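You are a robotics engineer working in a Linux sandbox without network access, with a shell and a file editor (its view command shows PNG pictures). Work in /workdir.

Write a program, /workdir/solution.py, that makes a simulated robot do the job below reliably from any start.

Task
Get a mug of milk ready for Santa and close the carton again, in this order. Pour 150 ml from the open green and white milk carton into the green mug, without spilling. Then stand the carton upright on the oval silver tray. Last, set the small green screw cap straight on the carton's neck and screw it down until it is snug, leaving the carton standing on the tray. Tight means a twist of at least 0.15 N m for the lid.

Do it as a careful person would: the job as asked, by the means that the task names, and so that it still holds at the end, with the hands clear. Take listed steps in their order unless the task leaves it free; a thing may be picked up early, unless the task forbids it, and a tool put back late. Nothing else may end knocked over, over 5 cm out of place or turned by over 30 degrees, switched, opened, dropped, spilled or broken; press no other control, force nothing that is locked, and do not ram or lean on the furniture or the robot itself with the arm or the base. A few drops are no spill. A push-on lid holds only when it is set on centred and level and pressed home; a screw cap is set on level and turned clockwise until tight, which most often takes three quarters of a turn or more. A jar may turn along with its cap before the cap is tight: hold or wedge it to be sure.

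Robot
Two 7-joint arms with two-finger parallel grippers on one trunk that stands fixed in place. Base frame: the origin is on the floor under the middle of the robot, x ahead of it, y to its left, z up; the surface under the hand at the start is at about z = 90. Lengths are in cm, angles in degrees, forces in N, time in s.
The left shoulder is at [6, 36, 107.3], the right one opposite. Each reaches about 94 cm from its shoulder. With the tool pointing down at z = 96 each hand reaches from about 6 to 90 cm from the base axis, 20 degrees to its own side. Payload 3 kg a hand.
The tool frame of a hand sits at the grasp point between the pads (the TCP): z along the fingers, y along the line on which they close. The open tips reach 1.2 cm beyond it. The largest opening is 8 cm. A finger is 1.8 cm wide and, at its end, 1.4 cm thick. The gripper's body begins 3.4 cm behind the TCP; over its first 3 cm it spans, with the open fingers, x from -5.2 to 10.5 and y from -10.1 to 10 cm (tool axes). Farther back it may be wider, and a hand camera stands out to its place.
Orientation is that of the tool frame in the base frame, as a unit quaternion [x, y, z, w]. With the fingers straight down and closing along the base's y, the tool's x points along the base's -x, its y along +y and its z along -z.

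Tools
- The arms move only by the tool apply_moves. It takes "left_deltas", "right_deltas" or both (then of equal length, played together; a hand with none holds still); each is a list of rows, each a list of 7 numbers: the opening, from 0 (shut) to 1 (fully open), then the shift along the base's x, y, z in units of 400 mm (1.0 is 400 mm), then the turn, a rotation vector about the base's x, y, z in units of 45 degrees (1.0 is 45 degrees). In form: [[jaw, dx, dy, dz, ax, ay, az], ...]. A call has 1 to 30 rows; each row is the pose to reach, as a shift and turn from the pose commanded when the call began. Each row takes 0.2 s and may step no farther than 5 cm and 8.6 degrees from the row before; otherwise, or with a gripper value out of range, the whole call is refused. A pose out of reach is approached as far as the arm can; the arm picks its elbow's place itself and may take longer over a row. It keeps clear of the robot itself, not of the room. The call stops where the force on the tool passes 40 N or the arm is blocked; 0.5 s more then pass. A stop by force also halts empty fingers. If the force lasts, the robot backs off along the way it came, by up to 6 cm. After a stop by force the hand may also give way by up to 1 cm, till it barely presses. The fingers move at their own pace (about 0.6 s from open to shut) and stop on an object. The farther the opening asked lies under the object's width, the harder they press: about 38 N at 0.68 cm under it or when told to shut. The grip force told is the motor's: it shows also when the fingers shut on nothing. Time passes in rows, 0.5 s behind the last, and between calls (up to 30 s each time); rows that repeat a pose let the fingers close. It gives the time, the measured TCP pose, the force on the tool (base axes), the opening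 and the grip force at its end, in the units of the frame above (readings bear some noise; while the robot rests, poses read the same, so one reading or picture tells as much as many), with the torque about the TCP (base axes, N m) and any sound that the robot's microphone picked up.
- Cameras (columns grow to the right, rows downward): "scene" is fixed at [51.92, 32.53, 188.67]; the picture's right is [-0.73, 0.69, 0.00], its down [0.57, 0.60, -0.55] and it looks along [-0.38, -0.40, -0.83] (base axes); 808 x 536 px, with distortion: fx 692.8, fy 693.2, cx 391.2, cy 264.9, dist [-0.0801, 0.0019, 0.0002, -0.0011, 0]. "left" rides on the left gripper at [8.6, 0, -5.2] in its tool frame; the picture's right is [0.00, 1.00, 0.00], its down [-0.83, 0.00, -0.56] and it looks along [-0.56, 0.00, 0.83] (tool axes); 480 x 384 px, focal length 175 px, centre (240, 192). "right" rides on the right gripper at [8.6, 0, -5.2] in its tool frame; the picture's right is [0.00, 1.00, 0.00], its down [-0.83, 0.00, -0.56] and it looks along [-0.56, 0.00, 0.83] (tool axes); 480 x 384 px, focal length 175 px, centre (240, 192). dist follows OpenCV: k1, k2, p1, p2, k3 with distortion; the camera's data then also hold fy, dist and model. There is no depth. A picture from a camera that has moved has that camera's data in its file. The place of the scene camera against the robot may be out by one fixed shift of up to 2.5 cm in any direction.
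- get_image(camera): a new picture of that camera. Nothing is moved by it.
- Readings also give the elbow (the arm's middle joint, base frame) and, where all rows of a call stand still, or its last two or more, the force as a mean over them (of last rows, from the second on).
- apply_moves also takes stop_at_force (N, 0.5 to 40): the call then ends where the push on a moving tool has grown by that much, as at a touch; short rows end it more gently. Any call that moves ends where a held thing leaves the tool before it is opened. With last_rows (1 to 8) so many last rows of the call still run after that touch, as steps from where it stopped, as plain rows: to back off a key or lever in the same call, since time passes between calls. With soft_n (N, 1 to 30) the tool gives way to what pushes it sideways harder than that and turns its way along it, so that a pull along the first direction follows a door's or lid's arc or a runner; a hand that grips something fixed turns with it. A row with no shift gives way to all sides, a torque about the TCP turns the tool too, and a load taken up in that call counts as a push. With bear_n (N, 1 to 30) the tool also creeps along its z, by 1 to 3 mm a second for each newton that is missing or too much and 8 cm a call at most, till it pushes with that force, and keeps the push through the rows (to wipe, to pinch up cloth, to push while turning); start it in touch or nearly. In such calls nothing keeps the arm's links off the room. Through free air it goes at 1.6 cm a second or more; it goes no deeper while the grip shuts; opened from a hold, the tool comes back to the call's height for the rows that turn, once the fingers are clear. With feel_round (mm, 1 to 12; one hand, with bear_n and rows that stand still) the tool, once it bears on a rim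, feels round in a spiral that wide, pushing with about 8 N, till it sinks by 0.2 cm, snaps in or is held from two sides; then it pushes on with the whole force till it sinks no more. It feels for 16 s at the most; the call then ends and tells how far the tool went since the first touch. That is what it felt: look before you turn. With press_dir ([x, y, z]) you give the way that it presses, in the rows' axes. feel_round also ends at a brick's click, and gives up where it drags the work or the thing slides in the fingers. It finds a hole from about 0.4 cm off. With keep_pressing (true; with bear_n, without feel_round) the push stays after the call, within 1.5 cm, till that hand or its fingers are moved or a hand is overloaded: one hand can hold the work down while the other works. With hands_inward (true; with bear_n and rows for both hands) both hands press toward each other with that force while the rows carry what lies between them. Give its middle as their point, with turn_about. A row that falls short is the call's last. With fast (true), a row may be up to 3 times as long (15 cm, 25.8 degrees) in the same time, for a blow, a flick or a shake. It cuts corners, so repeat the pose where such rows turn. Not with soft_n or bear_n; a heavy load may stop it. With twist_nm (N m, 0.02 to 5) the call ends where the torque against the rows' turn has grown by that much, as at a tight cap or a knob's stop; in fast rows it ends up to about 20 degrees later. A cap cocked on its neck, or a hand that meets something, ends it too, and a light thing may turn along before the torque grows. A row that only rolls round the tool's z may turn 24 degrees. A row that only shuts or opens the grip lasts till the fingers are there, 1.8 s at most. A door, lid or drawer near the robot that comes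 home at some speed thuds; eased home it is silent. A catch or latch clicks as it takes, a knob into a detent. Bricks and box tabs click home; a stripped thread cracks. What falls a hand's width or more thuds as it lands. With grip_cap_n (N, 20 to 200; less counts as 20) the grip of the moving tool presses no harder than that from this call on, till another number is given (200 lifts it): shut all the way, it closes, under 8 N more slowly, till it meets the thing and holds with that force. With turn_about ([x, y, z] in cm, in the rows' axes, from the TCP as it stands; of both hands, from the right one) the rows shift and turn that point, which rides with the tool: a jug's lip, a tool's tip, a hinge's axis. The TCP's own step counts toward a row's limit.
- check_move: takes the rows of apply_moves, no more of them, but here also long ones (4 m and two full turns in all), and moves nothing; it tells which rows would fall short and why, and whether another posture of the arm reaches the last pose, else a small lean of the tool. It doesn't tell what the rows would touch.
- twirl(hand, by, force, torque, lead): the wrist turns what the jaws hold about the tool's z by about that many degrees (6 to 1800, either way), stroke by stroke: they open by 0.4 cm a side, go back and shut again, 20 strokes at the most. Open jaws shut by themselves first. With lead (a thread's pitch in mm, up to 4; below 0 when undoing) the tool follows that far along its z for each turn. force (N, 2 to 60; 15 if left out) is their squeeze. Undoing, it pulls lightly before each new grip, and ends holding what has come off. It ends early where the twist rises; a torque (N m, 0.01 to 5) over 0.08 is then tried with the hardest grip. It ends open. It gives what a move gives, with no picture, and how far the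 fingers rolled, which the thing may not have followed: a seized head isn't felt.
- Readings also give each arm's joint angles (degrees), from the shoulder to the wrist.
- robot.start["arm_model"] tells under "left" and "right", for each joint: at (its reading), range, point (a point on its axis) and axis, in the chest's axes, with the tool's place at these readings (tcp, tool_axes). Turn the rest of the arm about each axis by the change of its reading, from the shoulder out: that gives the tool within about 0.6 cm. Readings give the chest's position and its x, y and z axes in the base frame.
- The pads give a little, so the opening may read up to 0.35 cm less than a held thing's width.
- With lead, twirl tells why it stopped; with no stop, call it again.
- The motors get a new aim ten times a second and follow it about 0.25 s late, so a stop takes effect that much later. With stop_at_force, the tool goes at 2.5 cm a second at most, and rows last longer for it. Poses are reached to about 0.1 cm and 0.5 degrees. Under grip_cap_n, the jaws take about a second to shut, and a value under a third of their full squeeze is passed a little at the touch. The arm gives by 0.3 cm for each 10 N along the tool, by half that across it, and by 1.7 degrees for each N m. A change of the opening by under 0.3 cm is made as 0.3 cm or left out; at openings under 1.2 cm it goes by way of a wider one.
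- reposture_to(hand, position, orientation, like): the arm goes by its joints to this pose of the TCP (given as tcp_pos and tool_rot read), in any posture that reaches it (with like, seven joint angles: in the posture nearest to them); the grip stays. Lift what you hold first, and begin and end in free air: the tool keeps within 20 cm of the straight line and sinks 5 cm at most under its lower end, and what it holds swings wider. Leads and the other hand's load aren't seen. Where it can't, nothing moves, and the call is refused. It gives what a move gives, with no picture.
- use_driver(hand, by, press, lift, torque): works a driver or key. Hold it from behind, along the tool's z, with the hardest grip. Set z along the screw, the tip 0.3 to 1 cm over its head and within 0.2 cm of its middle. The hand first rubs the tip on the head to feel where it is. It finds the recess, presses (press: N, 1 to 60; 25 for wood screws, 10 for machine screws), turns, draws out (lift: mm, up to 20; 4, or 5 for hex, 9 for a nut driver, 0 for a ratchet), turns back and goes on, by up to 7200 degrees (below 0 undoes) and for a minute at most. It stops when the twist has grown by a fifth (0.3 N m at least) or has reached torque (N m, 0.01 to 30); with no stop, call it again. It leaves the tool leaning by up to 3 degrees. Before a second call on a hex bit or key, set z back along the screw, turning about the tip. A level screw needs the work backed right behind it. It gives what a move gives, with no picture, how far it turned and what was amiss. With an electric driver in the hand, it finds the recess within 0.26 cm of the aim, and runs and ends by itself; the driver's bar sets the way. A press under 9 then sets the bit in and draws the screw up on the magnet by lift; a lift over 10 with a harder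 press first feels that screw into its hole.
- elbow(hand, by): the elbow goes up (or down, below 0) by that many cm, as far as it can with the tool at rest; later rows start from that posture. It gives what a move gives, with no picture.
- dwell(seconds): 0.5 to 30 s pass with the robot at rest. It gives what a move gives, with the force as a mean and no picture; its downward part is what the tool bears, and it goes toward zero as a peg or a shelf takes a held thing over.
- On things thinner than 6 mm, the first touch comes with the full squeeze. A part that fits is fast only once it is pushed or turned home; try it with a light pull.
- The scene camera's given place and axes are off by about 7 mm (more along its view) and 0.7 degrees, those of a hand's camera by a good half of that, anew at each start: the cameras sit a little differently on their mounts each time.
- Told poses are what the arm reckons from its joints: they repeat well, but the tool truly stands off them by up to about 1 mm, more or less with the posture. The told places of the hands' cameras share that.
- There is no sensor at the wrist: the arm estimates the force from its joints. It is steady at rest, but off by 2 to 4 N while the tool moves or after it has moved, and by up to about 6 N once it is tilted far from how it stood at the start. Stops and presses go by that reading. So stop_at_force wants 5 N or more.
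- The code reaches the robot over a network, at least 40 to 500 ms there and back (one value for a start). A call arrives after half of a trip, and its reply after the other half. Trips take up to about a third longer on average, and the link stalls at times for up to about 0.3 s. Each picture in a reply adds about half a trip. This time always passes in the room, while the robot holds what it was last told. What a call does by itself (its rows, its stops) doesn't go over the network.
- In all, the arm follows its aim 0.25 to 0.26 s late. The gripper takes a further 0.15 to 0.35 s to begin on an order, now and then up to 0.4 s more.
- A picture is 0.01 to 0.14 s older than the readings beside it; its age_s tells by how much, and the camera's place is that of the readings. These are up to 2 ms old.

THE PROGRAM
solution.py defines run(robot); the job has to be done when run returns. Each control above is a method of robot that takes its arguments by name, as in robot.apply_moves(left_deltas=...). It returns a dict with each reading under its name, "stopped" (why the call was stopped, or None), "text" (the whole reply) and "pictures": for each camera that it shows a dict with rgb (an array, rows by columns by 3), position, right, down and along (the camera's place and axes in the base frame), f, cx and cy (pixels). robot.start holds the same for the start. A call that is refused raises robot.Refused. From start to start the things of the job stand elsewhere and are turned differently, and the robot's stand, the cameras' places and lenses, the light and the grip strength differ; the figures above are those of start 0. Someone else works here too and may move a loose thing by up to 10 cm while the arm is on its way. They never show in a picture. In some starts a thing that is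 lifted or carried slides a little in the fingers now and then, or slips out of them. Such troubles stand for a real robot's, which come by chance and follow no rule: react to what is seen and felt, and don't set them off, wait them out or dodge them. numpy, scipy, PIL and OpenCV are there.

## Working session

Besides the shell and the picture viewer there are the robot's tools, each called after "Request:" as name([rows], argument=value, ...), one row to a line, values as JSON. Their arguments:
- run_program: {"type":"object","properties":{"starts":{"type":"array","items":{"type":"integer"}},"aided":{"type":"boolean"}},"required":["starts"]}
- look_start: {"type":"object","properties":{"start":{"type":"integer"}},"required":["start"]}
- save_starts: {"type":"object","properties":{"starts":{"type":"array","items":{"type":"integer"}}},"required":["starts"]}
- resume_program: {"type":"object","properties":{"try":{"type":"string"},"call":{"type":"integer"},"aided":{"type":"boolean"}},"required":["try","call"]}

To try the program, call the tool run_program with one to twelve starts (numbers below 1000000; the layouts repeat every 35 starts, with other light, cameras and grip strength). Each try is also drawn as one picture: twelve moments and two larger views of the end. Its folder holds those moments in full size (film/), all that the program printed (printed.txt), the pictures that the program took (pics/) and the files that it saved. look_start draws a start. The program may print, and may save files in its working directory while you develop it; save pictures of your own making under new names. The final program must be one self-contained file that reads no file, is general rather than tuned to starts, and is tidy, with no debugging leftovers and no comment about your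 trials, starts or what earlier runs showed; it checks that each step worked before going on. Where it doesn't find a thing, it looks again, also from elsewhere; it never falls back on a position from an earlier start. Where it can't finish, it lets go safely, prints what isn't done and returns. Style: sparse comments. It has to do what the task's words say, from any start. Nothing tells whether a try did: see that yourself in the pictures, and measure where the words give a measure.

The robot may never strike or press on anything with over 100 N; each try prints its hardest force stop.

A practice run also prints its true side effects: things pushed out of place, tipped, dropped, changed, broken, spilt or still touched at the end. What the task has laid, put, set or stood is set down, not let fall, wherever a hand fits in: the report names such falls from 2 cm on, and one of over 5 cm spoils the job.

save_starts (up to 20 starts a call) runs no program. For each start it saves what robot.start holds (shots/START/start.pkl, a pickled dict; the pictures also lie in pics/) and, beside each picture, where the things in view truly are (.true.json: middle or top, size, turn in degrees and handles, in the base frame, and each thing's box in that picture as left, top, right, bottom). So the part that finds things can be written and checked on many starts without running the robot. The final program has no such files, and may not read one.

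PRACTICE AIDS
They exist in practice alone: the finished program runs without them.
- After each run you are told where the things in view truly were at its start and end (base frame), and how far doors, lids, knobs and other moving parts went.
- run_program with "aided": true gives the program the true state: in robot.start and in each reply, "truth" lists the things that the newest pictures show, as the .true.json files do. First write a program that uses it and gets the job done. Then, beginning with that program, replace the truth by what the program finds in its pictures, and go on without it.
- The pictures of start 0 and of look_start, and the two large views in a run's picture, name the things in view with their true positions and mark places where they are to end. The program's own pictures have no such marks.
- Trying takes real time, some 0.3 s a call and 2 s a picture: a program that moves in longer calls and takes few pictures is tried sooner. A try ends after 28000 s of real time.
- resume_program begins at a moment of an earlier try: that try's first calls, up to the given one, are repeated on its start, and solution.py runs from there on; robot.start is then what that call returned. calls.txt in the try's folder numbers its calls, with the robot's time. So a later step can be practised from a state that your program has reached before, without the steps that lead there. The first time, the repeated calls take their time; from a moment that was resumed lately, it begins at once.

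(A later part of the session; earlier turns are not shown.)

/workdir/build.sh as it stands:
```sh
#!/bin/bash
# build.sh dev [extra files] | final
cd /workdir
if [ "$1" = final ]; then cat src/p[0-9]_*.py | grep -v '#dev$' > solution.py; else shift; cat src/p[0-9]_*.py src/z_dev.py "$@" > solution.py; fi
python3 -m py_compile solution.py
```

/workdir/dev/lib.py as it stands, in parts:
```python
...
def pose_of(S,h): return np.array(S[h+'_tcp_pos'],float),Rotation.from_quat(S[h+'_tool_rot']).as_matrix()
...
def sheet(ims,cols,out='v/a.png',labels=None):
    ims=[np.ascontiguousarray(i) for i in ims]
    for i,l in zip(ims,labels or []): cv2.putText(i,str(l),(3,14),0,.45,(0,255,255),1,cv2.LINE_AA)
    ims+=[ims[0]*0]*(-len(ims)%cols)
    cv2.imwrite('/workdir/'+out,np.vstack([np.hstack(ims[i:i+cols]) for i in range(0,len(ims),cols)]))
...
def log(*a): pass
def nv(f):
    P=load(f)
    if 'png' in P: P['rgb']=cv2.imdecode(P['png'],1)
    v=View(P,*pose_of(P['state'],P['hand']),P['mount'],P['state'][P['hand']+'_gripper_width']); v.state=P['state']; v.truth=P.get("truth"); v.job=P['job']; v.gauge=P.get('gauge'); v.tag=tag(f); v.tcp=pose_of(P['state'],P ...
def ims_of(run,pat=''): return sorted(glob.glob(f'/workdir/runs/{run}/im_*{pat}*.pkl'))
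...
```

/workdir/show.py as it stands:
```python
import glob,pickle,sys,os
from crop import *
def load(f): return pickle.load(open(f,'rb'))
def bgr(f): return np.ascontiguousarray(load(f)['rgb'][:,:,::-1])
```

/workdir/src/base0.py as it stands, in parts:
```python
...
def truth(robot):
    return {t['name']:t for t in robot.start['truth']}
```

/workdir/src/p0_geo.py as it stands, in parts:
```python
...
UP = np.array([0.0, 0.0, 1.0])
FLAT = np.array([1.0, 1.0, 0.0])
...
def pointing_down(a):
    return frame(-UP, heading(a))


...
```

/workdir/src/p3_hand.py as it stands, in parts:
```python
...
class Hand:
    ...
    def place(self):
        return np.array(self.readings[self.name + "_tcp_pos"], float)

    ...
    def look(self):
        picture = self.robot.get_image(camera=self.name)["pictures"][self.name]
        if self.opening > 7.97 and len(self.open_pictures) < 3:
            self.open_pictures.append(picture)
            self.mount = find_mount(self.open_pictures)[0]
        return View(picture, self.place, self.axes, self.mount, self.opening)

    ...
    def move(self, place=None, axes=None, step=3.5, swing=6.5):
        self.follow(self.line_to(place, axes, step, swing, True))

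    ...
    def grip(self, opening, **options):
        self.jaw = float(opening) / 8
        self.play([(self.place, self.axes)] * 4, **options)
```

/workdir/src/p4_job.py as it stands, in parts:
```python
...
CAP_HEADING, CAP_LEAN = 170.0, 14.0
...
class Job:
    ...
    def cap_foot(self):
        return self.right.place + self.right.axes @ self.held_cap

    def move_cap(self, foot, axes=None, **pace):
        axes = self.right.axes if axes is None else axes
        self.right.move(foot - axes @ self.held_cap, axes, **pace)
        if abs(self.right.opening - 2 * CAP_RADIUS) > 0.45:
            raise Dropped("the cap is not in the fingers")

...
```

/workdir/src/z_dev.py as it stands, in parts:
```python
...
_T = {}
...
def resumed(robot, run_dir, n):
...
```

```bash
cd /workdir; python3 dev/res.py 041; for s in 17 200 2; do echo == $s; cut -c1-220 runs/041_start$s/log.txt; done; grep -h "room\|high turn" runs/041*/log.txt | cut -c1-40 | tr '\n' ';'
```

```text
2 slid[5.12,0.,0.82] slid[7.62,0.02,0.61] HELDUNSEEN side-105/0 HELDUNSEEN tray0.55 HELDUNSEEN STOP stopped in row 8 (left hand): the force on the tool passed its li !lower_carton Trouble('the left hand did not get where it should: stopped in row 8 (left hand) HELDUNSEEN !lower_carton Trouble('the left hand did not get where it should: out of reach')
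17 side-107/0 slid[6.97,0.05,0.7,] tray0.68 gap-0.04 tray0.70 !move_cap Dropped('the cap is not in the fingers') tray0.71 STOP stopped in row 16 (right hand): the held thing left the tool; the !move_cap Dropped('what the right hand held slipped out') tray0.69 STOP stopped in row 8 (right hand): the held thing left the tool; the  !move_cap Dropped('what the right hand held slipped out') tray0.71 tray0.65 tray0.63 !fetch_cap Trouble('the hand finds no room to pick up the cap')
121 side-102/0 tray0.56 gap-0.05 tray0.58 L L h-0.42/0 twOK258 h-0.74/0
183 side-106/-6 tray0.52 gap-0.05 tray0.51 STOP stopped in row 6 (right hand): the held thing left the tool; the  !move_cap Dropped('what the right hand held slipped out') tray0.51 L L h-0.42/0 twOK257 h-0.74/0
200 slid[7.41,0.04,0.92] side-85/6 slid[7.2,0.03,1.36] tray0.67 gap0.19 tray0.73 STOP stopped in row 16 (right hand): the held thing left the tool; the !move_cap Dropped('what the right hand held slipped out') tray0.70 STOP stopped in row 3 (right hand): the held thing left the tool; the  !move_cap Dropped('what the right hand held slipped out') tray0.69 STOP stopped in row 6 (right hand): the held thing left the tool; the  !move_cap Dropped('what the right hand held slipped out') tray0.70 !fetch_cap Trouble('the hand finds no room to pick up the cap')
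201 side-88/0 !take_up_watch Lost('the mug ..') slid[7.04,0.02,0.89] side-92/0 tray0.66 gap0.41 tray0.71 L L h-0.60/0 twOK253 h-0.90/0
202 side-105/0 tray0.60 gap-0.09 tray0.62 STOP stopped in row 16 (right hand): the held thing left the tool; the !move_cap Dropped('what the right hand held slipped out') tray0.61 L L h-0.42/0 twOK253 h-0.74/0
203 slid[6.3,0.02,0.68] slid[7.72,0.04,0.72] side-108/0 tray0.52 gap-0.04 tray0.48 L h-0.44/0 twOK257 h-0.76/0
204 side-95/0 tray0.65 gap-0.07 tray0.76 L L L h-0.48/0 twOK253 h-0.84/0
205 side-93/0 tray0.70 gap-0.12 tray0.74 L L L L h-0.42/0 twOK253 h-0.74/1
== 17
27.2 STOP stopped in row 3 (left hand): the force on the tool changed by as much as was asked; the commanded pose now li
32.6 done turn_carton 6 0.00
49.3 done take_carton 10 0.00
60.0 side -107.43 0 [37.52 17.43 99.5 ] 222.00
98.6 SLID [6.97 0.05 0.7 ] [ 1.    0.01 -0.01] 0
98.6 tray [-0.01  0.01  0.  ] (0.68 0.67 1.00)
105.0 STOP stopped in row 13 (left hand): the force on the tool changed by as much as was asked; the commanded pose now l
108.5 stood -0.04
116.0 done stand_on_tray 19 0
118.1 tray [-0.03 -0.2   0.  ] (0.70 0.58 0.92)
118.1 cap [ 30.91 -23.25  90.  ] (0.10 -1.00 1.50 4.10 1.40 -1.10)
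140.5 done pick_cap 23 0
140.5 room 3.62
148.3 TROUBLE move_cap Dropped('the cap is not in the fingers') (1187) [ 41.97   3.01 119.99] [ 31.36 -22.84 127.83] 7.99 1.91
148.3 TRUTH lid (31.00 -22.80 90.50) 135.00 0
152.3 tray [0.08 0.01 0.  ] (0.71 0.57 0.93)
152.3 cap [ 31.02 -22.87  90.  ] (0.40 -0.70 1.90 4.40 1.80 -0.70)
174.8 done pick_cap 27 0
174.8 room 3.84
174.8 STOP stopped in row 16 (right hand): the held thing left the tool; the commanded pose is now the measured one
178.7 TROUBLE move_cap Dropped('what the right hand held slipped out') (1185 681 684 667) [ 41.94   3.   119.99] [ 31.25 -22.56  95.56] 7.99 0.00
186.0 tray [ 0.   -0.01  0.  ] (0.69 0.52 0.93)
186.0 cap [ 30.65 -23.27  90.  ] (0.20 -1.00 1.40 4.10 1.50 -1.00)
208.3 done pick_cap 31 0
208.3 room 3.47
216.0 STOP stopped in row 8 (right hand): the held thing left the tool; the commanded pose is now the measured one
218.2 TROUBLE move_cap Dropped('what the right hand held slipped out') (1185 681 684 667) [ 41.95   3.   119.99] [ 32.27 -40.75 127.81] 7.99 0.00
218.2 TRUTH lid (31.90 -34.70 92.50) 31.00 180
222.6 tray [-0.07 -0.02  0.  ] (0.71 0.52 0.93)
225.2 tray [ 0.3  -0.51  0.  ] (0.65 0.39 1.00)
228.7 tray [-0.23  0.65  0.  ] (0.63 0.65 1.00)
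228.7 cap [ 31.9  -34.79  91.93] (-5.50 -4.10 -1.60 -6.60 -1.80 -3.90)
228.7 TROUBLE fetch_cap Trouble('the hand finds no room to pick up the cap') (1178) [ 41.94   3.   120.  ] [ 42.2  -36.03 130.8 ] 7.99 7.99
== 200
31.4 done take_carton 7 0.00
38.0 SLID [7.41 0.04 0.92] [1.   0.01 0.03] 0.00
42.7 side -84.58 6 [34.23  0.58 99.5 ] 18.00
81.6 SLID [7.2  0.03 1.36] [1.   0.   0.09] 0
81.6 tray [ 0. -0.  0.] (0.67 0.71 1.00)
88.3 STOP stopped in row 13 (left hand): the force on the tool changed by as much as was asked; the commanded pose now l
91.7 stood 0.19
93.7 TRUTH milk carton (31.80 -41.40 103.60) 80.00 0
99.7 done stand_on_tray 16 0
101.9 tray [-0.09 -0.11  0.  ] (0.73 0.53 1.00)
101.9 cap [ 30.77 -23.    90.  ] (0.10 -0.90 1.60 4.20 1.50 -1.00)
126.4 done pick_cap 20 0
126.4 room 3.48
126.4 STOP stopped in row 16 (right hand): the held thing left the tool; the commanded pose is now the measured one
130.6 TROUBLE move_cap Dropped('what the right hand held slipped out') (1185 681 684 667) [ 41.96   2.99 120.03] [ 31.19 -22.96  95.55] 7.96 2.04
138.2 tray [-0.02  0.05  0.  ] (0.70 0.53 1.00)
138.2 cap [ 30.69 -23.08  90.  ] (0.00 -1.00 1.50 4.10 1.40 -1.10)
163.1 done pick_cap 24 0
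163.1 room 3.42
167.8 STOP stopped in row 3 (right hand): the held thing left the tool; the commanded pose is now the measured one
169.1 TROUBLE move_cap Dropped('what the right hand held slipped out') (1185 681 684 667) [ 42.02   2.99 120.01] [ 31.17 -23.12 101.6 ] 7.96 1.55
176.1 tray [ 0.09 -0.02  0.  ] (0.69 0.56 1.00)
176.1 cap [ 28.39 -24.8   90.  ] (-0.40 -1.60 -0.60 2.00 0.80 -1.30)
201.6 done pick_cap 28 0
201.6 room 1.62
209.4 STOP stopped in row 6 (right hand): the held thing left the tool; the commanded pose is now the measured one
211.2 TROUBLE move_cap Dropped('what the right hand held slipped out') (1185 681 684 667) [ 41.96   2.96 120.03] [ 31.68 -39.27 127.68] 7.96 1.52
215.8 tray [ 0.09 -0.15  0.  ] (0.70 0.46 1.00)
215.8 cap [ 31.3  -34.85  91.93] (-5.90 -4.20 -1.50 -6.30 -2.20 -3.50)
215.8 TROUBLE fetch_cap Trouble('the hand finds no room to pick up the cap') (1178) [ 41.99   2.98 120.03] [ 35.21 -19.86 128.82] 7.96 7.99
== 2
27.7 SLID [5.12 0.   0.82] [ 1.    0.   -0.02] 0.00
27.7 STOP stopped in row 5 (left hand): the force on the tool changed by as much as was asked; the commanded pose now li
37.1 SLID [7.62 0.02 0.61] [ 1.   -0.   -0.01] 0.00
37.1 done take_carton 8 0.00
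42.5 HELD UNSEEN [7.62 0.02 0.61] [ 1.   -0.   -0.01] 0.00
46.9 side -104.72 0 [29.8  14.72 99.5 ] 120.00
82.9 HELD UNSEEN [7.62 0.02 0.61] [ 1.   -0.   -0.01] 0
82.9 tray [-0.02  0.07  0.  ] (0.55 0.65 1.00)
86.3 HELD UNSEEN [7.62 0.02 0.61] [ 1.   -0.   -0.01] 0
86.3 STOP stopped in row 8 (left hand): the force on the tool passed its limit at 40 N (the readings are from after the 
88.8 TROUBLE lower_carton Trouble('the left hand did not get where it should: stopped in row 8 (left hand): the force on the tool passed its limit at 40 N (the readings are from after the stop); the commanded pose is now
92.8 HELD UNSEEN [7.62 0.02 0.61] [ 1.   -0.   -0.01] 0
95.4 TROUBLE lower_carton Trouble('the left hand did not get where it should: out of reach') (852 681 687) [ 29.13  -1.17 111.5 ] [ 37.11 -34.98 136.89] 6.45 8.00
151.0 room 3.70;140.5 room 3.62;174.8 room 3.84;208.3 room 3.47;228.7 TROUBLE fetch_cap Trouble('the han;134.7 room 3.53;126.4 room 3.48;163.1 room 3.42;201.6 room 1.62;215.8 TROUBLE fetch_cap Trouble('the han;167.4 room 3.50;132.1 room 3.74;170.3 room 4.04;138.2 room 3.85;108.8 room 4.12;118.5 room 3.70;
```

View /workdir/runs/041_start2/film.png

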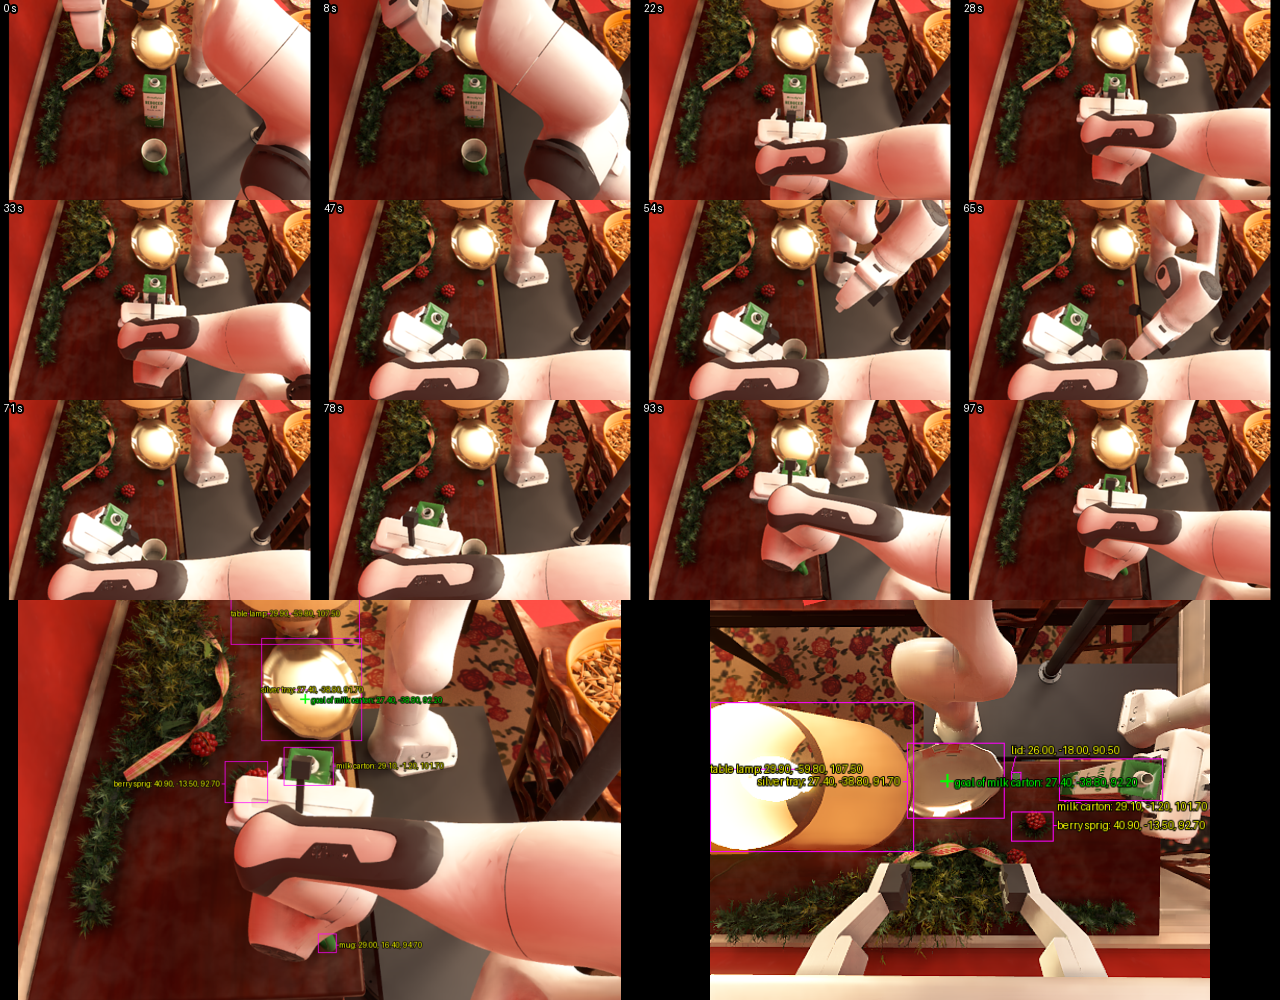

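```bash
cd /workdir; python3 - <<'E'
import glob,re
for d in sorted(glob.glob('runs/0[2-4]*_start*/log.txt'), key=lambda d:(int(d.split('start')[1].split('/')[0]),d)):
    L=open(d).read().split('\n')
    sl=[re.sub(r'\s+',' ',l[l.index('[')+1:l.index(']')]).split() for l in L if ' SLID ' in l]
    g=[l.split()[4] for l in L if ' line ' in l][:1]
    n=sum('Dropped' in l for l in L); u=sum('HELD UNSEEN' in l for l in L)
    if sl or n or u: print(d[5:-8].replace('_start','s'), [(s[0],s[2]) for s in sl].__repr__().replace("'",''), 'drops',n,'unseen',u, 'gap',g, end=' | ')
print()
print([ [l.split()[4] for l in open(d) if ' line ' in l][:1] for d in sorted(glob.glob('runs/0[34]*_start*/log.txt')) if 'SLID' not in open(d).read()])
E
cat > /tmp/a.py <<'E'
exec(open('/workdir/dev/lib.py').read())
ims=[];lab=[]
for f in ims_of('041_start2','see_held')[:4]:
    v=nv(f); ims.append(v.picture['rgb'][:,:,::-1]); lab.append(v.tag)
for r in ('041_start17','041_start200'):
    v=nv(ims_of(r,'find_cap')[-1]); ims.append(v.picture['rgb'][:,:,::-1]); lab.append(v.tag+str(v.truth['lid']['tilt']))
sheet(ims,3,labels=lab)
E
python3 /tmp/a.py
```

```text
025s2 [(5.06, 0.36), (7.35, 0.34)] drops 1 unseen 0 gap ['0.71'] | 033s2 [(6.87, 0.66)] drops 1 unseen 0 gap ['0.38'] | 034s2 [(7.37, 0.67)] drops 0 unseen 0 gap ['0.46'] | 039s2 [] drops 1 unseen 0 gap [] | 040s2 [] drops 1 unseen 0 gap [] | 041s2 [(5.12, 0.82), (7.62, 0.61)] drops 0 unseen 4 gap [] | 025s17 [(4.88, 0.58), (7.01, 0.67)] drops 1 unseen 0 gap ['0.65'] | 034s17 [(7.09, 0.73)] drops 1 unseen 0 gap [] | 035s17 [] drops 1 unseen 0 gap [] | 041s17 [(6.97, 0.7)] drops 3 unseen 0 gap [] | 025s21 [(6.32, 0.58)] drops 0 unseen 0 gap ['0.47'] | 028s105 [(7.33, 0.84)] drops 0 unseen 0 gap ['0.70'] | 028s108 [(7.49, 1.06)] drops 0 unseen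 1 gap ['0.34'] | 029s121 [(7.46, 0.86)] drops 1 unseen 0 gap ['0.78'] | 033s121 [(7.27, 0.73), (7.18, 1.04)] drops 1 unseen 0 gap ['0.52'] | 038s121 [] drops 1 unseen 0 gap [] | 028s131 [(7.21, 0.68)] drops 0 unseen 0 gap ['0.40'] | 028s132 [(7.25, 0.91)] drops 0 unseen 0 gap ['0.41'] | 030s140 [(7.18, 1.15), (6.73, 1.34)] drops 0 unseen 0 gap ['0.80'] | 030s148 [(5.44, 0.51), (7.5, 0.61)] drops 0 unseen 0 gap [] | 031s151 [(7.66, 1.05)] drops 0 unseen 0 gap ['0.78'] | 031s159 [(7.62, 1.13)] drops 0 unseen 0 gap ['0.41'] | 033s159 [(7.67, 1.08)] drops 0 unseen 0 gap ['0.76'] | 031s160 [(7.03, 0.7), (6.73, 0.72)] drops 0 unseen 0 gap ['0.69'] | 031s163 [(4.73, 0.86), (5.38, 0.79), (7.76, 0.84), (7.07, 1.27)] drops 0 unseen 0 gap ['0.78'] | 033s163 [(6.1, 0.69), (7.75, 0.75)] drops 0 unseen 0 gap ['0.81'] | 031s167 [(4.87, 0.8), (7.71, 0.76), (6.93, 1.31)] drops 0 unseen 0 gap ['0.40'] | 033s167 [(7.59, 1.22)] drops 0 unseen 0 gap ['0.76'] | 031s169 [(7.01, 0.77)] drops 0 unseen 0 gap ['0.80'] | 033s171 [(5.03, 0.7), (7.71, 0.54)] drops 0 unseen 0 gap ['0.71'] | 034s171 [(7.27, 0.72)] drops 0 unseen 0 gap ['0.41'] | 031s183 [] drops 2 unseen 0 gap ['0.80'] | 033s183 [(5.52, 0.57)] drops 1 unseen 0 gap ['0.55'] | 034s183 [(7.66, 1.)] drops 0 unseen 0 gap ['0.79'] | 037s183 [] drops 1 unseen 0 gap [] | 041s183 [] drops 1 unseen 0 gap ['0.83'] | 041s200 [(7.41, 0.92), (7.2, 1.36)] drops 3 unseen 0 gap [] | 041s201 [(7.04, 0.89)] drops 0 unseen 0 gap ['0.13'] | 041s202 [] drops 1 unseen 0 gap ['0.70'] | 041s203 [(6.3, 0.68), (7.72, 0.72)] drops 0 unseen 0 gap ['0.42'] | 
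[['0.79'], ['0.76'], ['0.80'], ['0.80'], ['0.67'], ['0.35'], ['0.80'], ['0.63'], ['0.88'], ['0.80'], ['0.71'], ['0.84'], ['0.76'], ['0.63'], [], [], [], [], [], ['0.77'], ['0.83'], ['0.70'], ['0.74'], ['0.24']]
```

View /workdir/v/a.png

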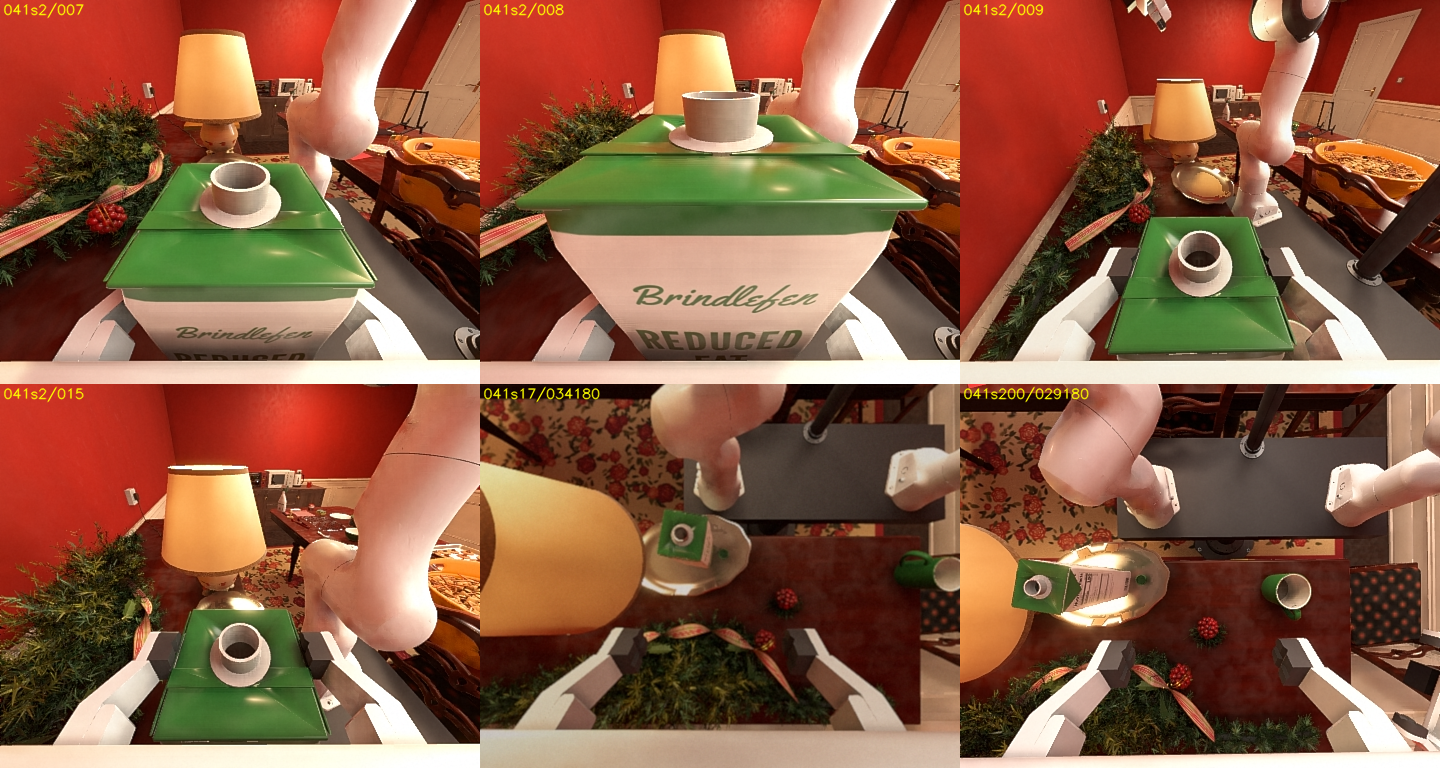

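```bash
cd /workdir; for r in 041_start17 041_start200 041_start202 041_start183; do t=$(grep -m1 "done pick_cap" runs/$r/log.txt | cut -d' ' -f1,4); echo $r $t; grep -B2 " ${t% *} s" runs/$r/calls.txt | tr '\n' ';'; echo; done
cat > src/x2.py <<'E'
def run(robot):
    cases = {(212.9): ('029_start121', 64), 101.2: ('031_start183', 20), 146.3: ('033_start121', 23), 109.8: ('033_start183', 21), 140.4: ('033_start2', 24), 131.6: ('025_start2', 28), 136.7: ('034_start17', 23)}
    t = min(cases, key=lambda t: abs(t - robot.start['time']))
    j = resumed(robot, *cases[t]); R = j.right; print(cases[t], t, robot.start['time'])
    R.move(j.cap + 2 * UP, pointing_down(j.cap_turn)); R.move(j.cap + 1.33 * UP, step=.3)
    R.grip(0, grip_cap_n=20); print('grip', R.opening, j.readings['right_gripper_force'], R.place, j.readings['right_contact_force'])
    j.held_cap = (j.cap - R.place) @ R.axes
    def st(): print(j.readings['time'], R.opening, j.readings['right_gripper_force'], end='; ')
    try:
        R.look()
        j.move_cap(j.cap + 4 * UP, step=1); st()
        j.move_cap(j.cap * FLAT + (j.carton.place[2] + 11) * UP); st()
        j.move_cap(j.cap_foot(), pointing_down(CAP_HEADING)); st()
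        j.move_cap(j.carton.place + 11 * UP); st(); R.look()
        print(R.place, _T.get('lid'))
    except Trouble as e:
        print(repr(e)); st()
E
./build.sh dev src/x2.py
```

```text
041_start17 140.5 23
75 136.7 s apply_moves;76 138.6 s apply_moves;77 140.5 s apply_moves;
041_start200 126.4 20
64 121.1 s apply_moves;65 124.4 s apply_moves;66 126.4 s apply_moves;
041_start202 132.1 20
64 127.2 s apply_moves;65 130.1 s apply_moves;66 132.1 s apply_moves;
041_start183 134.7 24
80 130.3 s apply_moves;81 132.9 s apply_moves;82 134.7 s apply_moves;83 134.7 s check_move;
```

Request:
resume_program(try="031_start183", call=63, aided=true)

```text
start 183: the program ran to its end; ended at 117 s after 9 calls; force stops 0; side effects: milk/cap is still touched; picture: runs/042_start183/film.png
truly, at the start (base frame, cm): milk carton middle [30.0, -3.0, 101.6], turned -90.0 degrees; mug middle [30.0, 11.8, 94.7], turned 55.0 degrees; silver tray middle [27.4, -33.8, 91.7], turned -80.0 degrees; fir garland middle [58.2, -40.2, 103.3], turned -90.0 degrees; table lamp middle [29.9, -54.8, 107.5], turned -90.0 degrees
truly, at the end (base frame, cm): milk carton middle [26.8, -31.6, 103.6], turned -100.0 degrees; mug middle [30.0, 11.8, 94.7], turned 55.0 degrees; silver tray middle [27.4, -33.8, 91.7], turned -80.0 degrees; lid middle [26.9, -31.6, 126.2], turned 170.0 degrees; berry sprig middle [40.9, -8.5, 92.7], turned -80.0 degrees; table lamp middle [29.9, -54.8, 107.5], turned -90.0 degrees; left sideboard drawer middle [42.2, 6.4, 76.1], slid to 0.0 (shut 0.0, open 34.0)
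truly, parts that move: left sideboard drawer slides from 0 (shut) to 340 (open) mm: 0 at the start, 0 to 0 on the way, 0 at the end
('031_start183', 20) 101.2 101.2
grip 2.62 21.6 [ 26.02 -12.82  91.63] [-1.8, 1.3, 9.8]
108.0 2.62 21.5; 110.9 2.58 19.3; 115.0 2.58 19.8; 117.2 2.58 19.0; [ 26.87 -31.64 127.79] None
```

Request:
resume_program(try="033_start121", call=75, aided=true)

```text
start 121: the program crashed; ended at 149 s after 1 calls; force stops 0; side effects: lamp is still touched; milk/cap is still touched; picture: runs/043_start121/film.png
truly, at the start (base frame, cm): milk carton middle [26.6, -1.0, 101.6], turned 101.0 degrees; mug middle [32.9, 12.5, 94.7], turned 160.0 degrees; silver tray middle [27.4, -38.8, 91.7], turned -80.0 degrees; table lamp middle [29.9, -59.8, 107.5], turned -90.0 degrees; fir garland middle [58.2, -45.2, 103.3], turned -90.0 degrees
truly, at the end (base frame, cm): milk carton middle [26.8, -36.2, 103.6], turned 80.0 degrees; mug middle [32.9, 12.5, 94.7], turned 160.0 degrees; silver tray middle [27.4, -38.8, 91.7], turned -80.0 degrees; lid middle [26.0, -17.6, 91.0], turned -90.0 degrees; berry sprig middle [40.9, -13.5, 92.7], turned -80.0 degrees; left sideboard drawer middle [42.2, 1.4, 76.1], slid to 0.0 (shut 0.0, open 34.0); table lamp middle [30.2, -59.9, 107.6], turned -90.0 degrees
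truly, parts that move: left sideboard drawer slides from 0 (shut) to 340 (open) mm: 0 at the start, 0 to 0 on the way, 0 at the end
('033_start121', 23) 146.3 146.3
Traceback (most recent call last):
  File "solution.py", line 1419, in run
    R.move(j.cap + 2 * UP, pointing_down(j.cap_turn)); R.move(j.cap + 1.33 * UP, step=.3)
    ~~~~~~^^^^^^^^^^^^^^^^^^^^^^^^^^^^^^^^^^^^^^^^^^^
  File "solution.py", line 681, in move
    self.follow(self.line_to(place, axes, step, swing, True))
    ~~~~~~~~~~~^^^^^^^^^^^^^^^^^^^^^^^^^^^^^^^^^^^^^^^^^^^^^^
  File "solution.py", line 687, in follow
    raise Trouble(f"the {self.name} hand did not get where it should: {stopped or 'out of reach'}")
<run_path>.Trouble: the right hand did not get where it should: stopped in row 5 (right hand): the arm was blocked; the commanded pose is now the measured one
```

Request:
resume_program(try="025_start2", call=80, aided=true)

```text
start 2: the program ran to its end; ended at 139 s after 5 calls; force stops 0; side effects: none; picture: runs/044_start2/film.png
truly, at the start (base frame, cm): milk carton middle [29.0, -1.3, 101.6], turned -6.0 degrees; mug middle [29.0, 16.4, 94.7], turned 119.0 degrees; silver tray middle [27.4, -38.8, 91.7], turned -80.0 degrees; fir garland middle [58.2, -45.2, 103.3], turned -90.0 degrees; table lamp middle [29.9, -59.8, 107.5], turned -90.0 degrees
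truly, at the end (base frame, cm): milk carton middle [26.5, -34.5, 103.6], turned -10.0 degrees; mug middle [29.0, 16.4, 94.7], turned 119.0 degrees; silver tray middle [27.4, -38.8, 91.7], turned -80.0 degrees; lid middle [26.0, -17.8, 90.5], turned -97.0 degrees; berry sprig middle [40.9, -13.5, 92.7], turned -80.0 degrees; table lamp middle [29.9, -59.8, 107.5], turned -90.0 degrees
('025_start2', 28) 131.6 131.6
grip 2.62 20.9 [ 25.94 -17.78  91.67] [-2.4, -0.5, 7.1]
Dropped('what the right hand held slipped out')
138.6 2.01 0.0;
```

Request:
resume_program(try="034_start17", call=75, aided=true)

```text
start 17: the program ran to its end; ended at 154 s after 9 calls; force stops 0; side effects: milk/cap is still touched; picture: runs/045_start17/film.png
truly, at the start (base frame, cm): milk carton middle [34.9, -3.3, 101.6], turned 128.0 degrees; mug middle [36.1, 16.3, 94.7], turned -137.0 degrees; silver tray middle [32.4, -43.8, 91.7], turned -80.0 degrees; table lamp middle [34.9, -64.8, 107.5], turned -90.0 degrees
truly, at the end (base frame, cm): milk carton middle [31.9, -41.5, 103.6], turned 171.0 degrees; mug middle [36.1, 16.3, 94.7], turned -137.0 degrees; silver tray middle [32.4, -43.8, 91.7], turned -80.0 degrees; lid middle [31.8, -41.6, 126.8], turned 170.0 degrees; table lamp middle [34.9, -64.8, 107.5], turned -90.0 degrees; berry sprig middle [45.9, -18.5, 92.7], turned -80.0 degrees; left sideboard drawer middle [47.2, -3.6, 76.1], slid to 0.0 (shut 0.0, open 34.0)
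truly, parts that move: left sideboard drawer slides from 0 (shut) to 340 (open) mm: 0 at the start, 0 to 0 on the way, 0 at the end
('034_start17', 23) 136.7 136.7
grip 2.61 20.5 [ 31.06 -22.77  91.8 ] [-0.8, 3.8, 14.5]
144.0 2.61 21.1; 147.1 2.61 21.3; 151.6 2.61 20.7; 154.0 2.61 21.0; [ 31.95 -41.74 128.04] None
```

View /workdir/runs/043_start121/film.png

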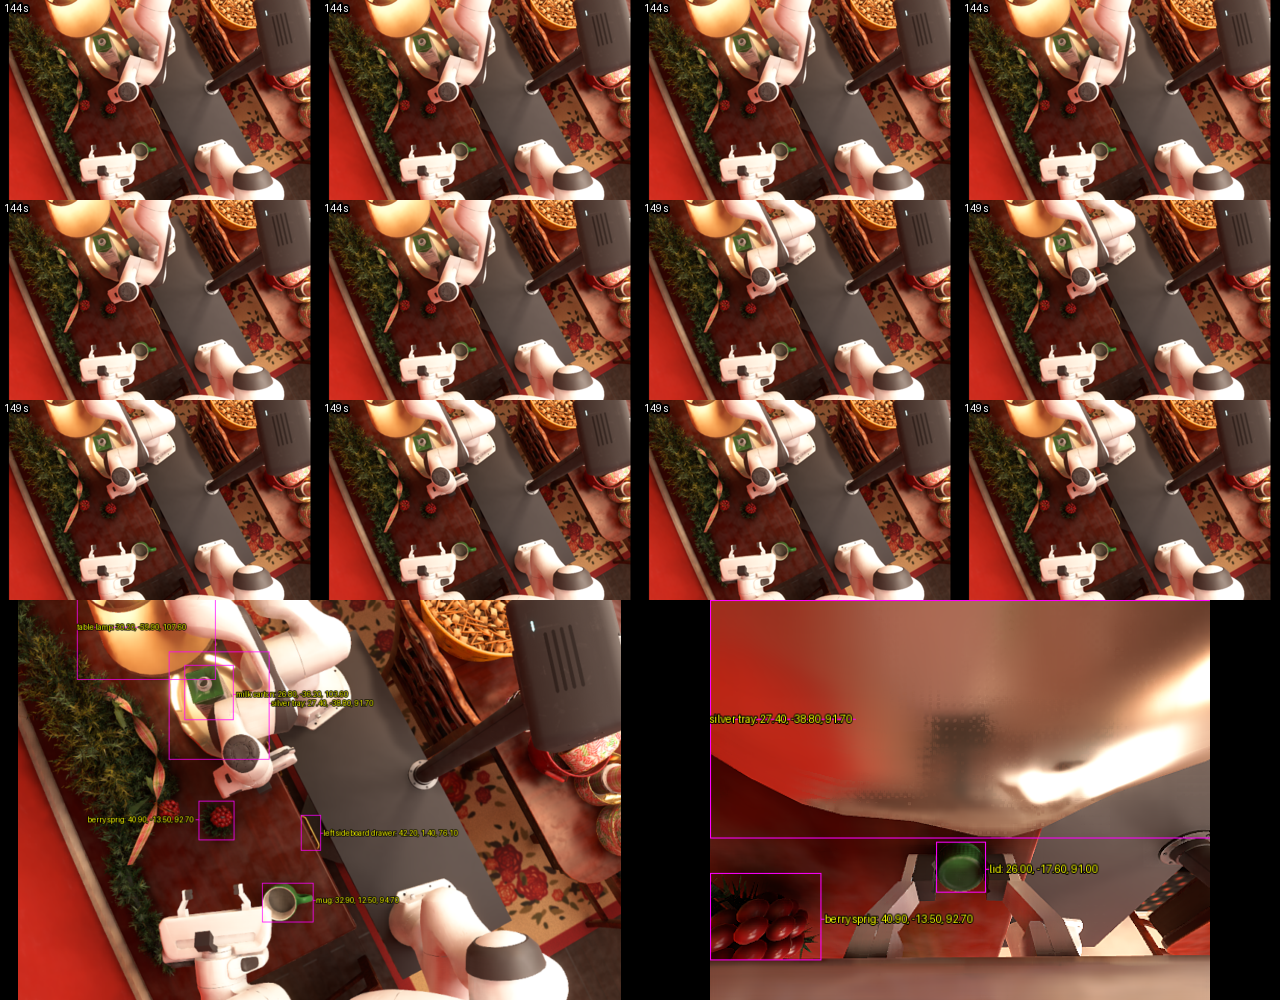

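```bash
cd /workdir; cat > /tmp/a.py <<'E'
exec(open('/workdir/dev/lib.py').read())
for r in ('042_start183','045_start17'):
    for f in ims_of(r):
        S=load(f)['state']; print(r,S['right_tcp_pos'],S['right_elbow'],S['right_joint angles'],S['right_contact_force'])
for d in sorted(glob.glob('runs/041*')):
    fs=ims_of(d[5:],'hover')[:3]+ims_of(d[5:],'line_up')[:1]
    for f in fs[2:]:
        S=load(f)['state']; print(d[5:],S['right_tcp_pos'],S['right_elbow'],S['right_joint angles'])
print([ (j['range']) for j in load('shots/0/start.pkl')['arm_model']['right']['joints']] if 'joints' in load('shots/0/start.pkl')['arm_model']['right'] else load('shots/0/start.pkl')['arm_model']['right'])
E
python3 /tmp/a.py
```

```text
042_start183 [26.02, -12.82, 91.63] [-1.02, -38.9, 139.11] [38.2, -27.2, 14.1, 171.8, 10.7, 35.2, -48.0] [-1.8, 1.3, 9.8]
042_start183 [26.87, -31.64, 127.79] [-16.59, -37.31, 130.8] [4.6, -58.5, 3.3, 133.8, 2.8, 104.7, 16.6] [-1.1, 0.7, 1.2]
045_start17 [31.06, -22.77, 91.8] [3.6, -53.1, 134.99] [61.9, -40.6, -45.9, 173.5, -40.8, 45.2, -34.7] [-0.8, 3.8, 14.5]
045_start17 [31.95, -41.74, 128.04] [-11.09, -50.09, 131.29] [31.5, -56.1, -21.5, 128.4, -18.1, 105.1, 24.5] [-0.8, 0.8, -0.6]
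041_start121 [25.98, -17.66, 95.14] [-4.7, -41.2, 137.7] [35.6, -35.2, 13.9, 169.1, -1.8, 55.5, -42.4]
041_start121 [27.13, -36.77, 117.53] [-14.72, -41.62, 131.91] [11.5, -55.5, -9.6, 145.7, -4.0, 103.1, 16.4]
041_start17 [31.01, -22.59, 95.15] [-3.21, -40.8, 138.31] [30.7, -33.1, 3.7, 168.6, -11.9, 53.1, -48.6]
041_start183 [25.92, -12.79, 95.15] [-2.1, -37.89, 138.91] [33.8, -27.6, 21.0, 162.7, 1.4, 54.4, -38.8]
041_start183 [27.22, -31.66, 117.59] [-14.21, -41.5, 132.4] [13.6, -54.4, -4.1, 145.8, 1.9, 101.6, 21.7]
041_start200 [30.85, -22.74, 95.1] [-4.8, -39.11, 138.0] [24.3, -34.3, 11.0, 169.4, -6.8, 52.1, -52.4]
041_start201 [30.96, -22.74, 95.14] [-4.1, -40.0, 138.11] [27.4, -33.9, 7.4, 169.2, -9.7, 52.3, -50.2]
041_start201 [32.25, -40.91, 117.71] [-10.21, -38.48, 135.5] [3.8, -44.5, -10.2, 139.7, -5.2, 98.3, 7.0]
041_start202 [25.87, -22.66, 95.01] [-17.91, -30.99, 128.99] [3.0, -57.2, 48.7, 173.8, 30.6, 64.0, -74.7]
041_start202 [26.87, -41.57, 117.66] [-8.9, -19.09, 130.98] [-42.2, -57.3, 17.7, 144.9, 9.4, 104.0, -22.8]
041_start203 [25.89, -12.68, 95.14] [-2.8, -37.4, 138.7] [31.2, -28.1, 24.3, 162.7, 3.0, 54.2, -40.3]
041_start203 [27.18, -31.3, 117.5] [-14.28, -40.4, 132.49] [11.4, -54.2, -2.2, 145.8, 3.2, 101.6, 20.5]
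041_start204 [31.04, -22.62, 95.12] [-4.78, -38.8, 138.01] [23.5, -34.1, 12.0, 169.2, -6.4, 51.7, -53.0]
041_start204 [32.41, -41.57, 117.66] [-10.0, -37.3, 135.81] [0.3, -43.8, -8.5, 139.6, -4.7, 97.9, 4.8]
041_start205 [30.95, -22.73, 95.08] [-6.2, -36.7, 137.6] [16.5, -35.2, 20.0, 169.2, -0.1, 52.0, -57.9]
041_start205 [32.07, -41.22, 117.48] [-10.01, -34.11, 135.69] [-7.9, -44.1, -2.1, 140.4, -1.6, 97.6, 0.7]
{'at': [-9.94, -19.33, -1.93, 110.31, -0.63, 89.03, -11.75], 'range': [[-164.0, 164.0], [-99.0, 99.0], [-164.0, 164.0], [6.0, 174.0], [-164.0, 164.0], [-33.0, 179.0], [-209.0, 119.0]], 'point': [[6.0, -36.0, 0.0], [6.0, -36.0, 0.0], [-4.3, -34.19, 29.82], [3.31, -35.81, 32.55], [41.02, -43.74, 40.13], [41.02, -43.74, 40.13], [49.63, -45.53, 29.43]], 'axis': [[0.0, 0.0, 1.0], [0.1726, 0.985, 0.0], [-0.3261, 0.0571, 0.9436], [0.2037, 0.979, 0.0111], [0.9789, -0.2035, -0.0172], [0.2036, 0.9791, 0.0001], [-0.0003, 0.0002, -1.0]], 'slides': [False, False, False, False, False, False, False], 'tcp': [49.63, -45.53, 19.43], 'tool_axes': [[-1.0, -0.0002, 0.0003], [-0.0002, 1.0, 0.0002], [-0.0003, 0.0002, -1.0]]}
```

```bash
cd /workdir; cat > /tmp/a.py <<'E'
exec(open('/workdir/dev/lib.py').read())
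out=[]
for d in sorted(glob.glob('runs/0[234]*_start*')):
    if int(d[5:8])<25: continue
    fs=ims_of(d[5:],'seat_cap.cap_is_under')
    if not fs: continue
    hs=[l.split(' ',2)[2].strip() for l in open(d+'/log.txt') if ' height ' in l]
    for f,h in zip(fs,hs):
        P=load(f); p,R=pose_of(P['state'],'right'); j=P['job']
        foot=p+R@j['held_cap']-j['carton'][0]
        out.append(f"{d[5:].replace('_start','s')} {foot[2]:.2f} f{P['state']['right_contact_force'][2]:.0f} {h.split(')')[0][:12]}")
print(' | '.join(out))
E
python3 /tmp/a.py; grep -B2 -A2 "HELD" runs/028_start108/log.txt | cut -c1-150
```

```text
025s17 -0.39 f1 (-0.34 -12 | 025s17 -0.43 f2 (-0.36 -12 | 025s17 -0.40 f2 (-0.36 -12 | 025s17 -0.01 f-0 (0.02 0 | 025s17 -0.42 f2 (-0.32 -12 | 025s2 -0.51 f-1 (-0.50 0 | 025s21 -0.42 f-0 (-0.44 -2 | 025s5 -0.61 f2 (-0.62 0 | 025s6 -0.43 f0 (-0.42 -1 | 028s105 -0.44 f-1 (-0.46 0 | 028s108 -0.44 f1 (-0.44 0 | 028s113 -0.54 f0 (-0.52 0 | 028s115 -0.52 f-0 (-0.48 0 | 028s123 -0.43 f2 (-0.42 0 | 028s127 -0.47 f-1 (-0.52 0 | 028s130 -0.44 f2 (-0.42 0 | 028s131 -0.45 f1 (-0.44 0 | 028s132 -0.59 f-0 (-0.60 0 | 028s134 -0.58 f2 (-0.60 0 | 028s136 -0.54 f1 (-0.50 0 | 028s138 -0.39 f1 (-0.46 0 | 029s113 -0.52 f0 (-0.52 0 | 029s117 -0.43 f0 (-0.42 0 | 029s121 -0.40 f1 (-0.40 0 | 029s127 -0.49 f0 (-0.50 0 | 030s140 -0.46 f-1 (-0.44 0 | 030s147 -0.43 f1 (-0.44 0 | 031s151 -0.46 f4 (-0.48 0 | 031s155 -0.50 f-1 (-0.52 0 | 031s159 -0.40 f1 (-0.18 0 | 031s159 -0.41 f1 (-0.20 0 | 031s159 -0.44 f2 (-0.18 0 | 031s159 -0.43 f3 (-0.20 0 | 031s159 -0.38 f2 (-0.40 0 | 031s160 -0.42 f0 (-0.42 0 | 031s163 -0.47 f1 (-0.48 0 | 031s164 -0.43 f0 (-0.42 0 | 031s167 -0.44 f3 (-0.42 0 | 031s168 -0.46 f1 (-0.44 0 | 031s169 -0.40 f2 (-0.46 0 | 031s170 -0.46 f-0 (-0.42 0 | 031s171 -0.10 f1 (-0.08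 0 | 031s171 -0.55 f2 (-0.44 0 | 031s183 -0.43 f4 (-0.44 0 | 033s121 -0.40 f3 (-0.44 0 | 033s159 -0.41 f2 (-0.60 0 | 033s163 -0.48 f-0 (-0.46 0 | 033s167 -0.48 f2 (-0.64 0 | 033s171 -0.42 f2 None 0.03 | 033s171 -0.45 f4 None 0.04 | 033s171 -0.42 f-0 None 0.04 | 033s171 -0.60 f2 None 0.06 | 033s171 -0.42 f3 None 0.05 | 033s175 -0.41 f-0 None 0.03 | 033s175 -0.44 f-0 None 0.05 | 033s175 -0.41 f0 None 0.05 | 033s175 -0.44 f2 None 0.05 | 033s175 -0.41 f1 None 0.06 | 033s176 -0.42 f1 (-0.44 0 | 033s179 -0.43 f0 (-0.48 0 | 033s180 -0.47 f-1 (-0.46 0 | 033s181 -0.53 f2 (-0.54 0 | 033s183 -0.39 f3 (-0.40 0 | 033s2 -0.50 f-0 (-0.48 0 | 034s121 -0.41 f2 (-0.42 0 | 034s171 -0.40 f2 (-0.40 0 | 034s175 -0.43 f1 (-0.44 0 | 034s183 -0.43 f2 (-0.42 0 | 034s2 -0.44 f0 (-0.44 0 | 041s121 -0.40 f2 (-0.42 0 | 041s183 -0.42 f2 (-0.42 0 | 041s201 -0.66 f-1 (-0.60 0 | 041s202 -0.46 f1 (-0.42 0 | 041s203 -0.42 f-1 (-0.44 0 | 041s204 -0.52 f-0 (-0.48 0 | 041s205 -0.44 f1 (-0.42 0
92.5 SLID [7.49 0.03 1.06]
92.5 tray [-0.08 -0.13  0.  ] (0.54 0.62 1.00)
95.4 HELD UNSEEN [7.49 0.03 1.06]
97.9 STOP stopped in row 14 (left hand): the force on the tool changed by as much as was asked; the commanded pose now l
101.3 stood -0.09
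```

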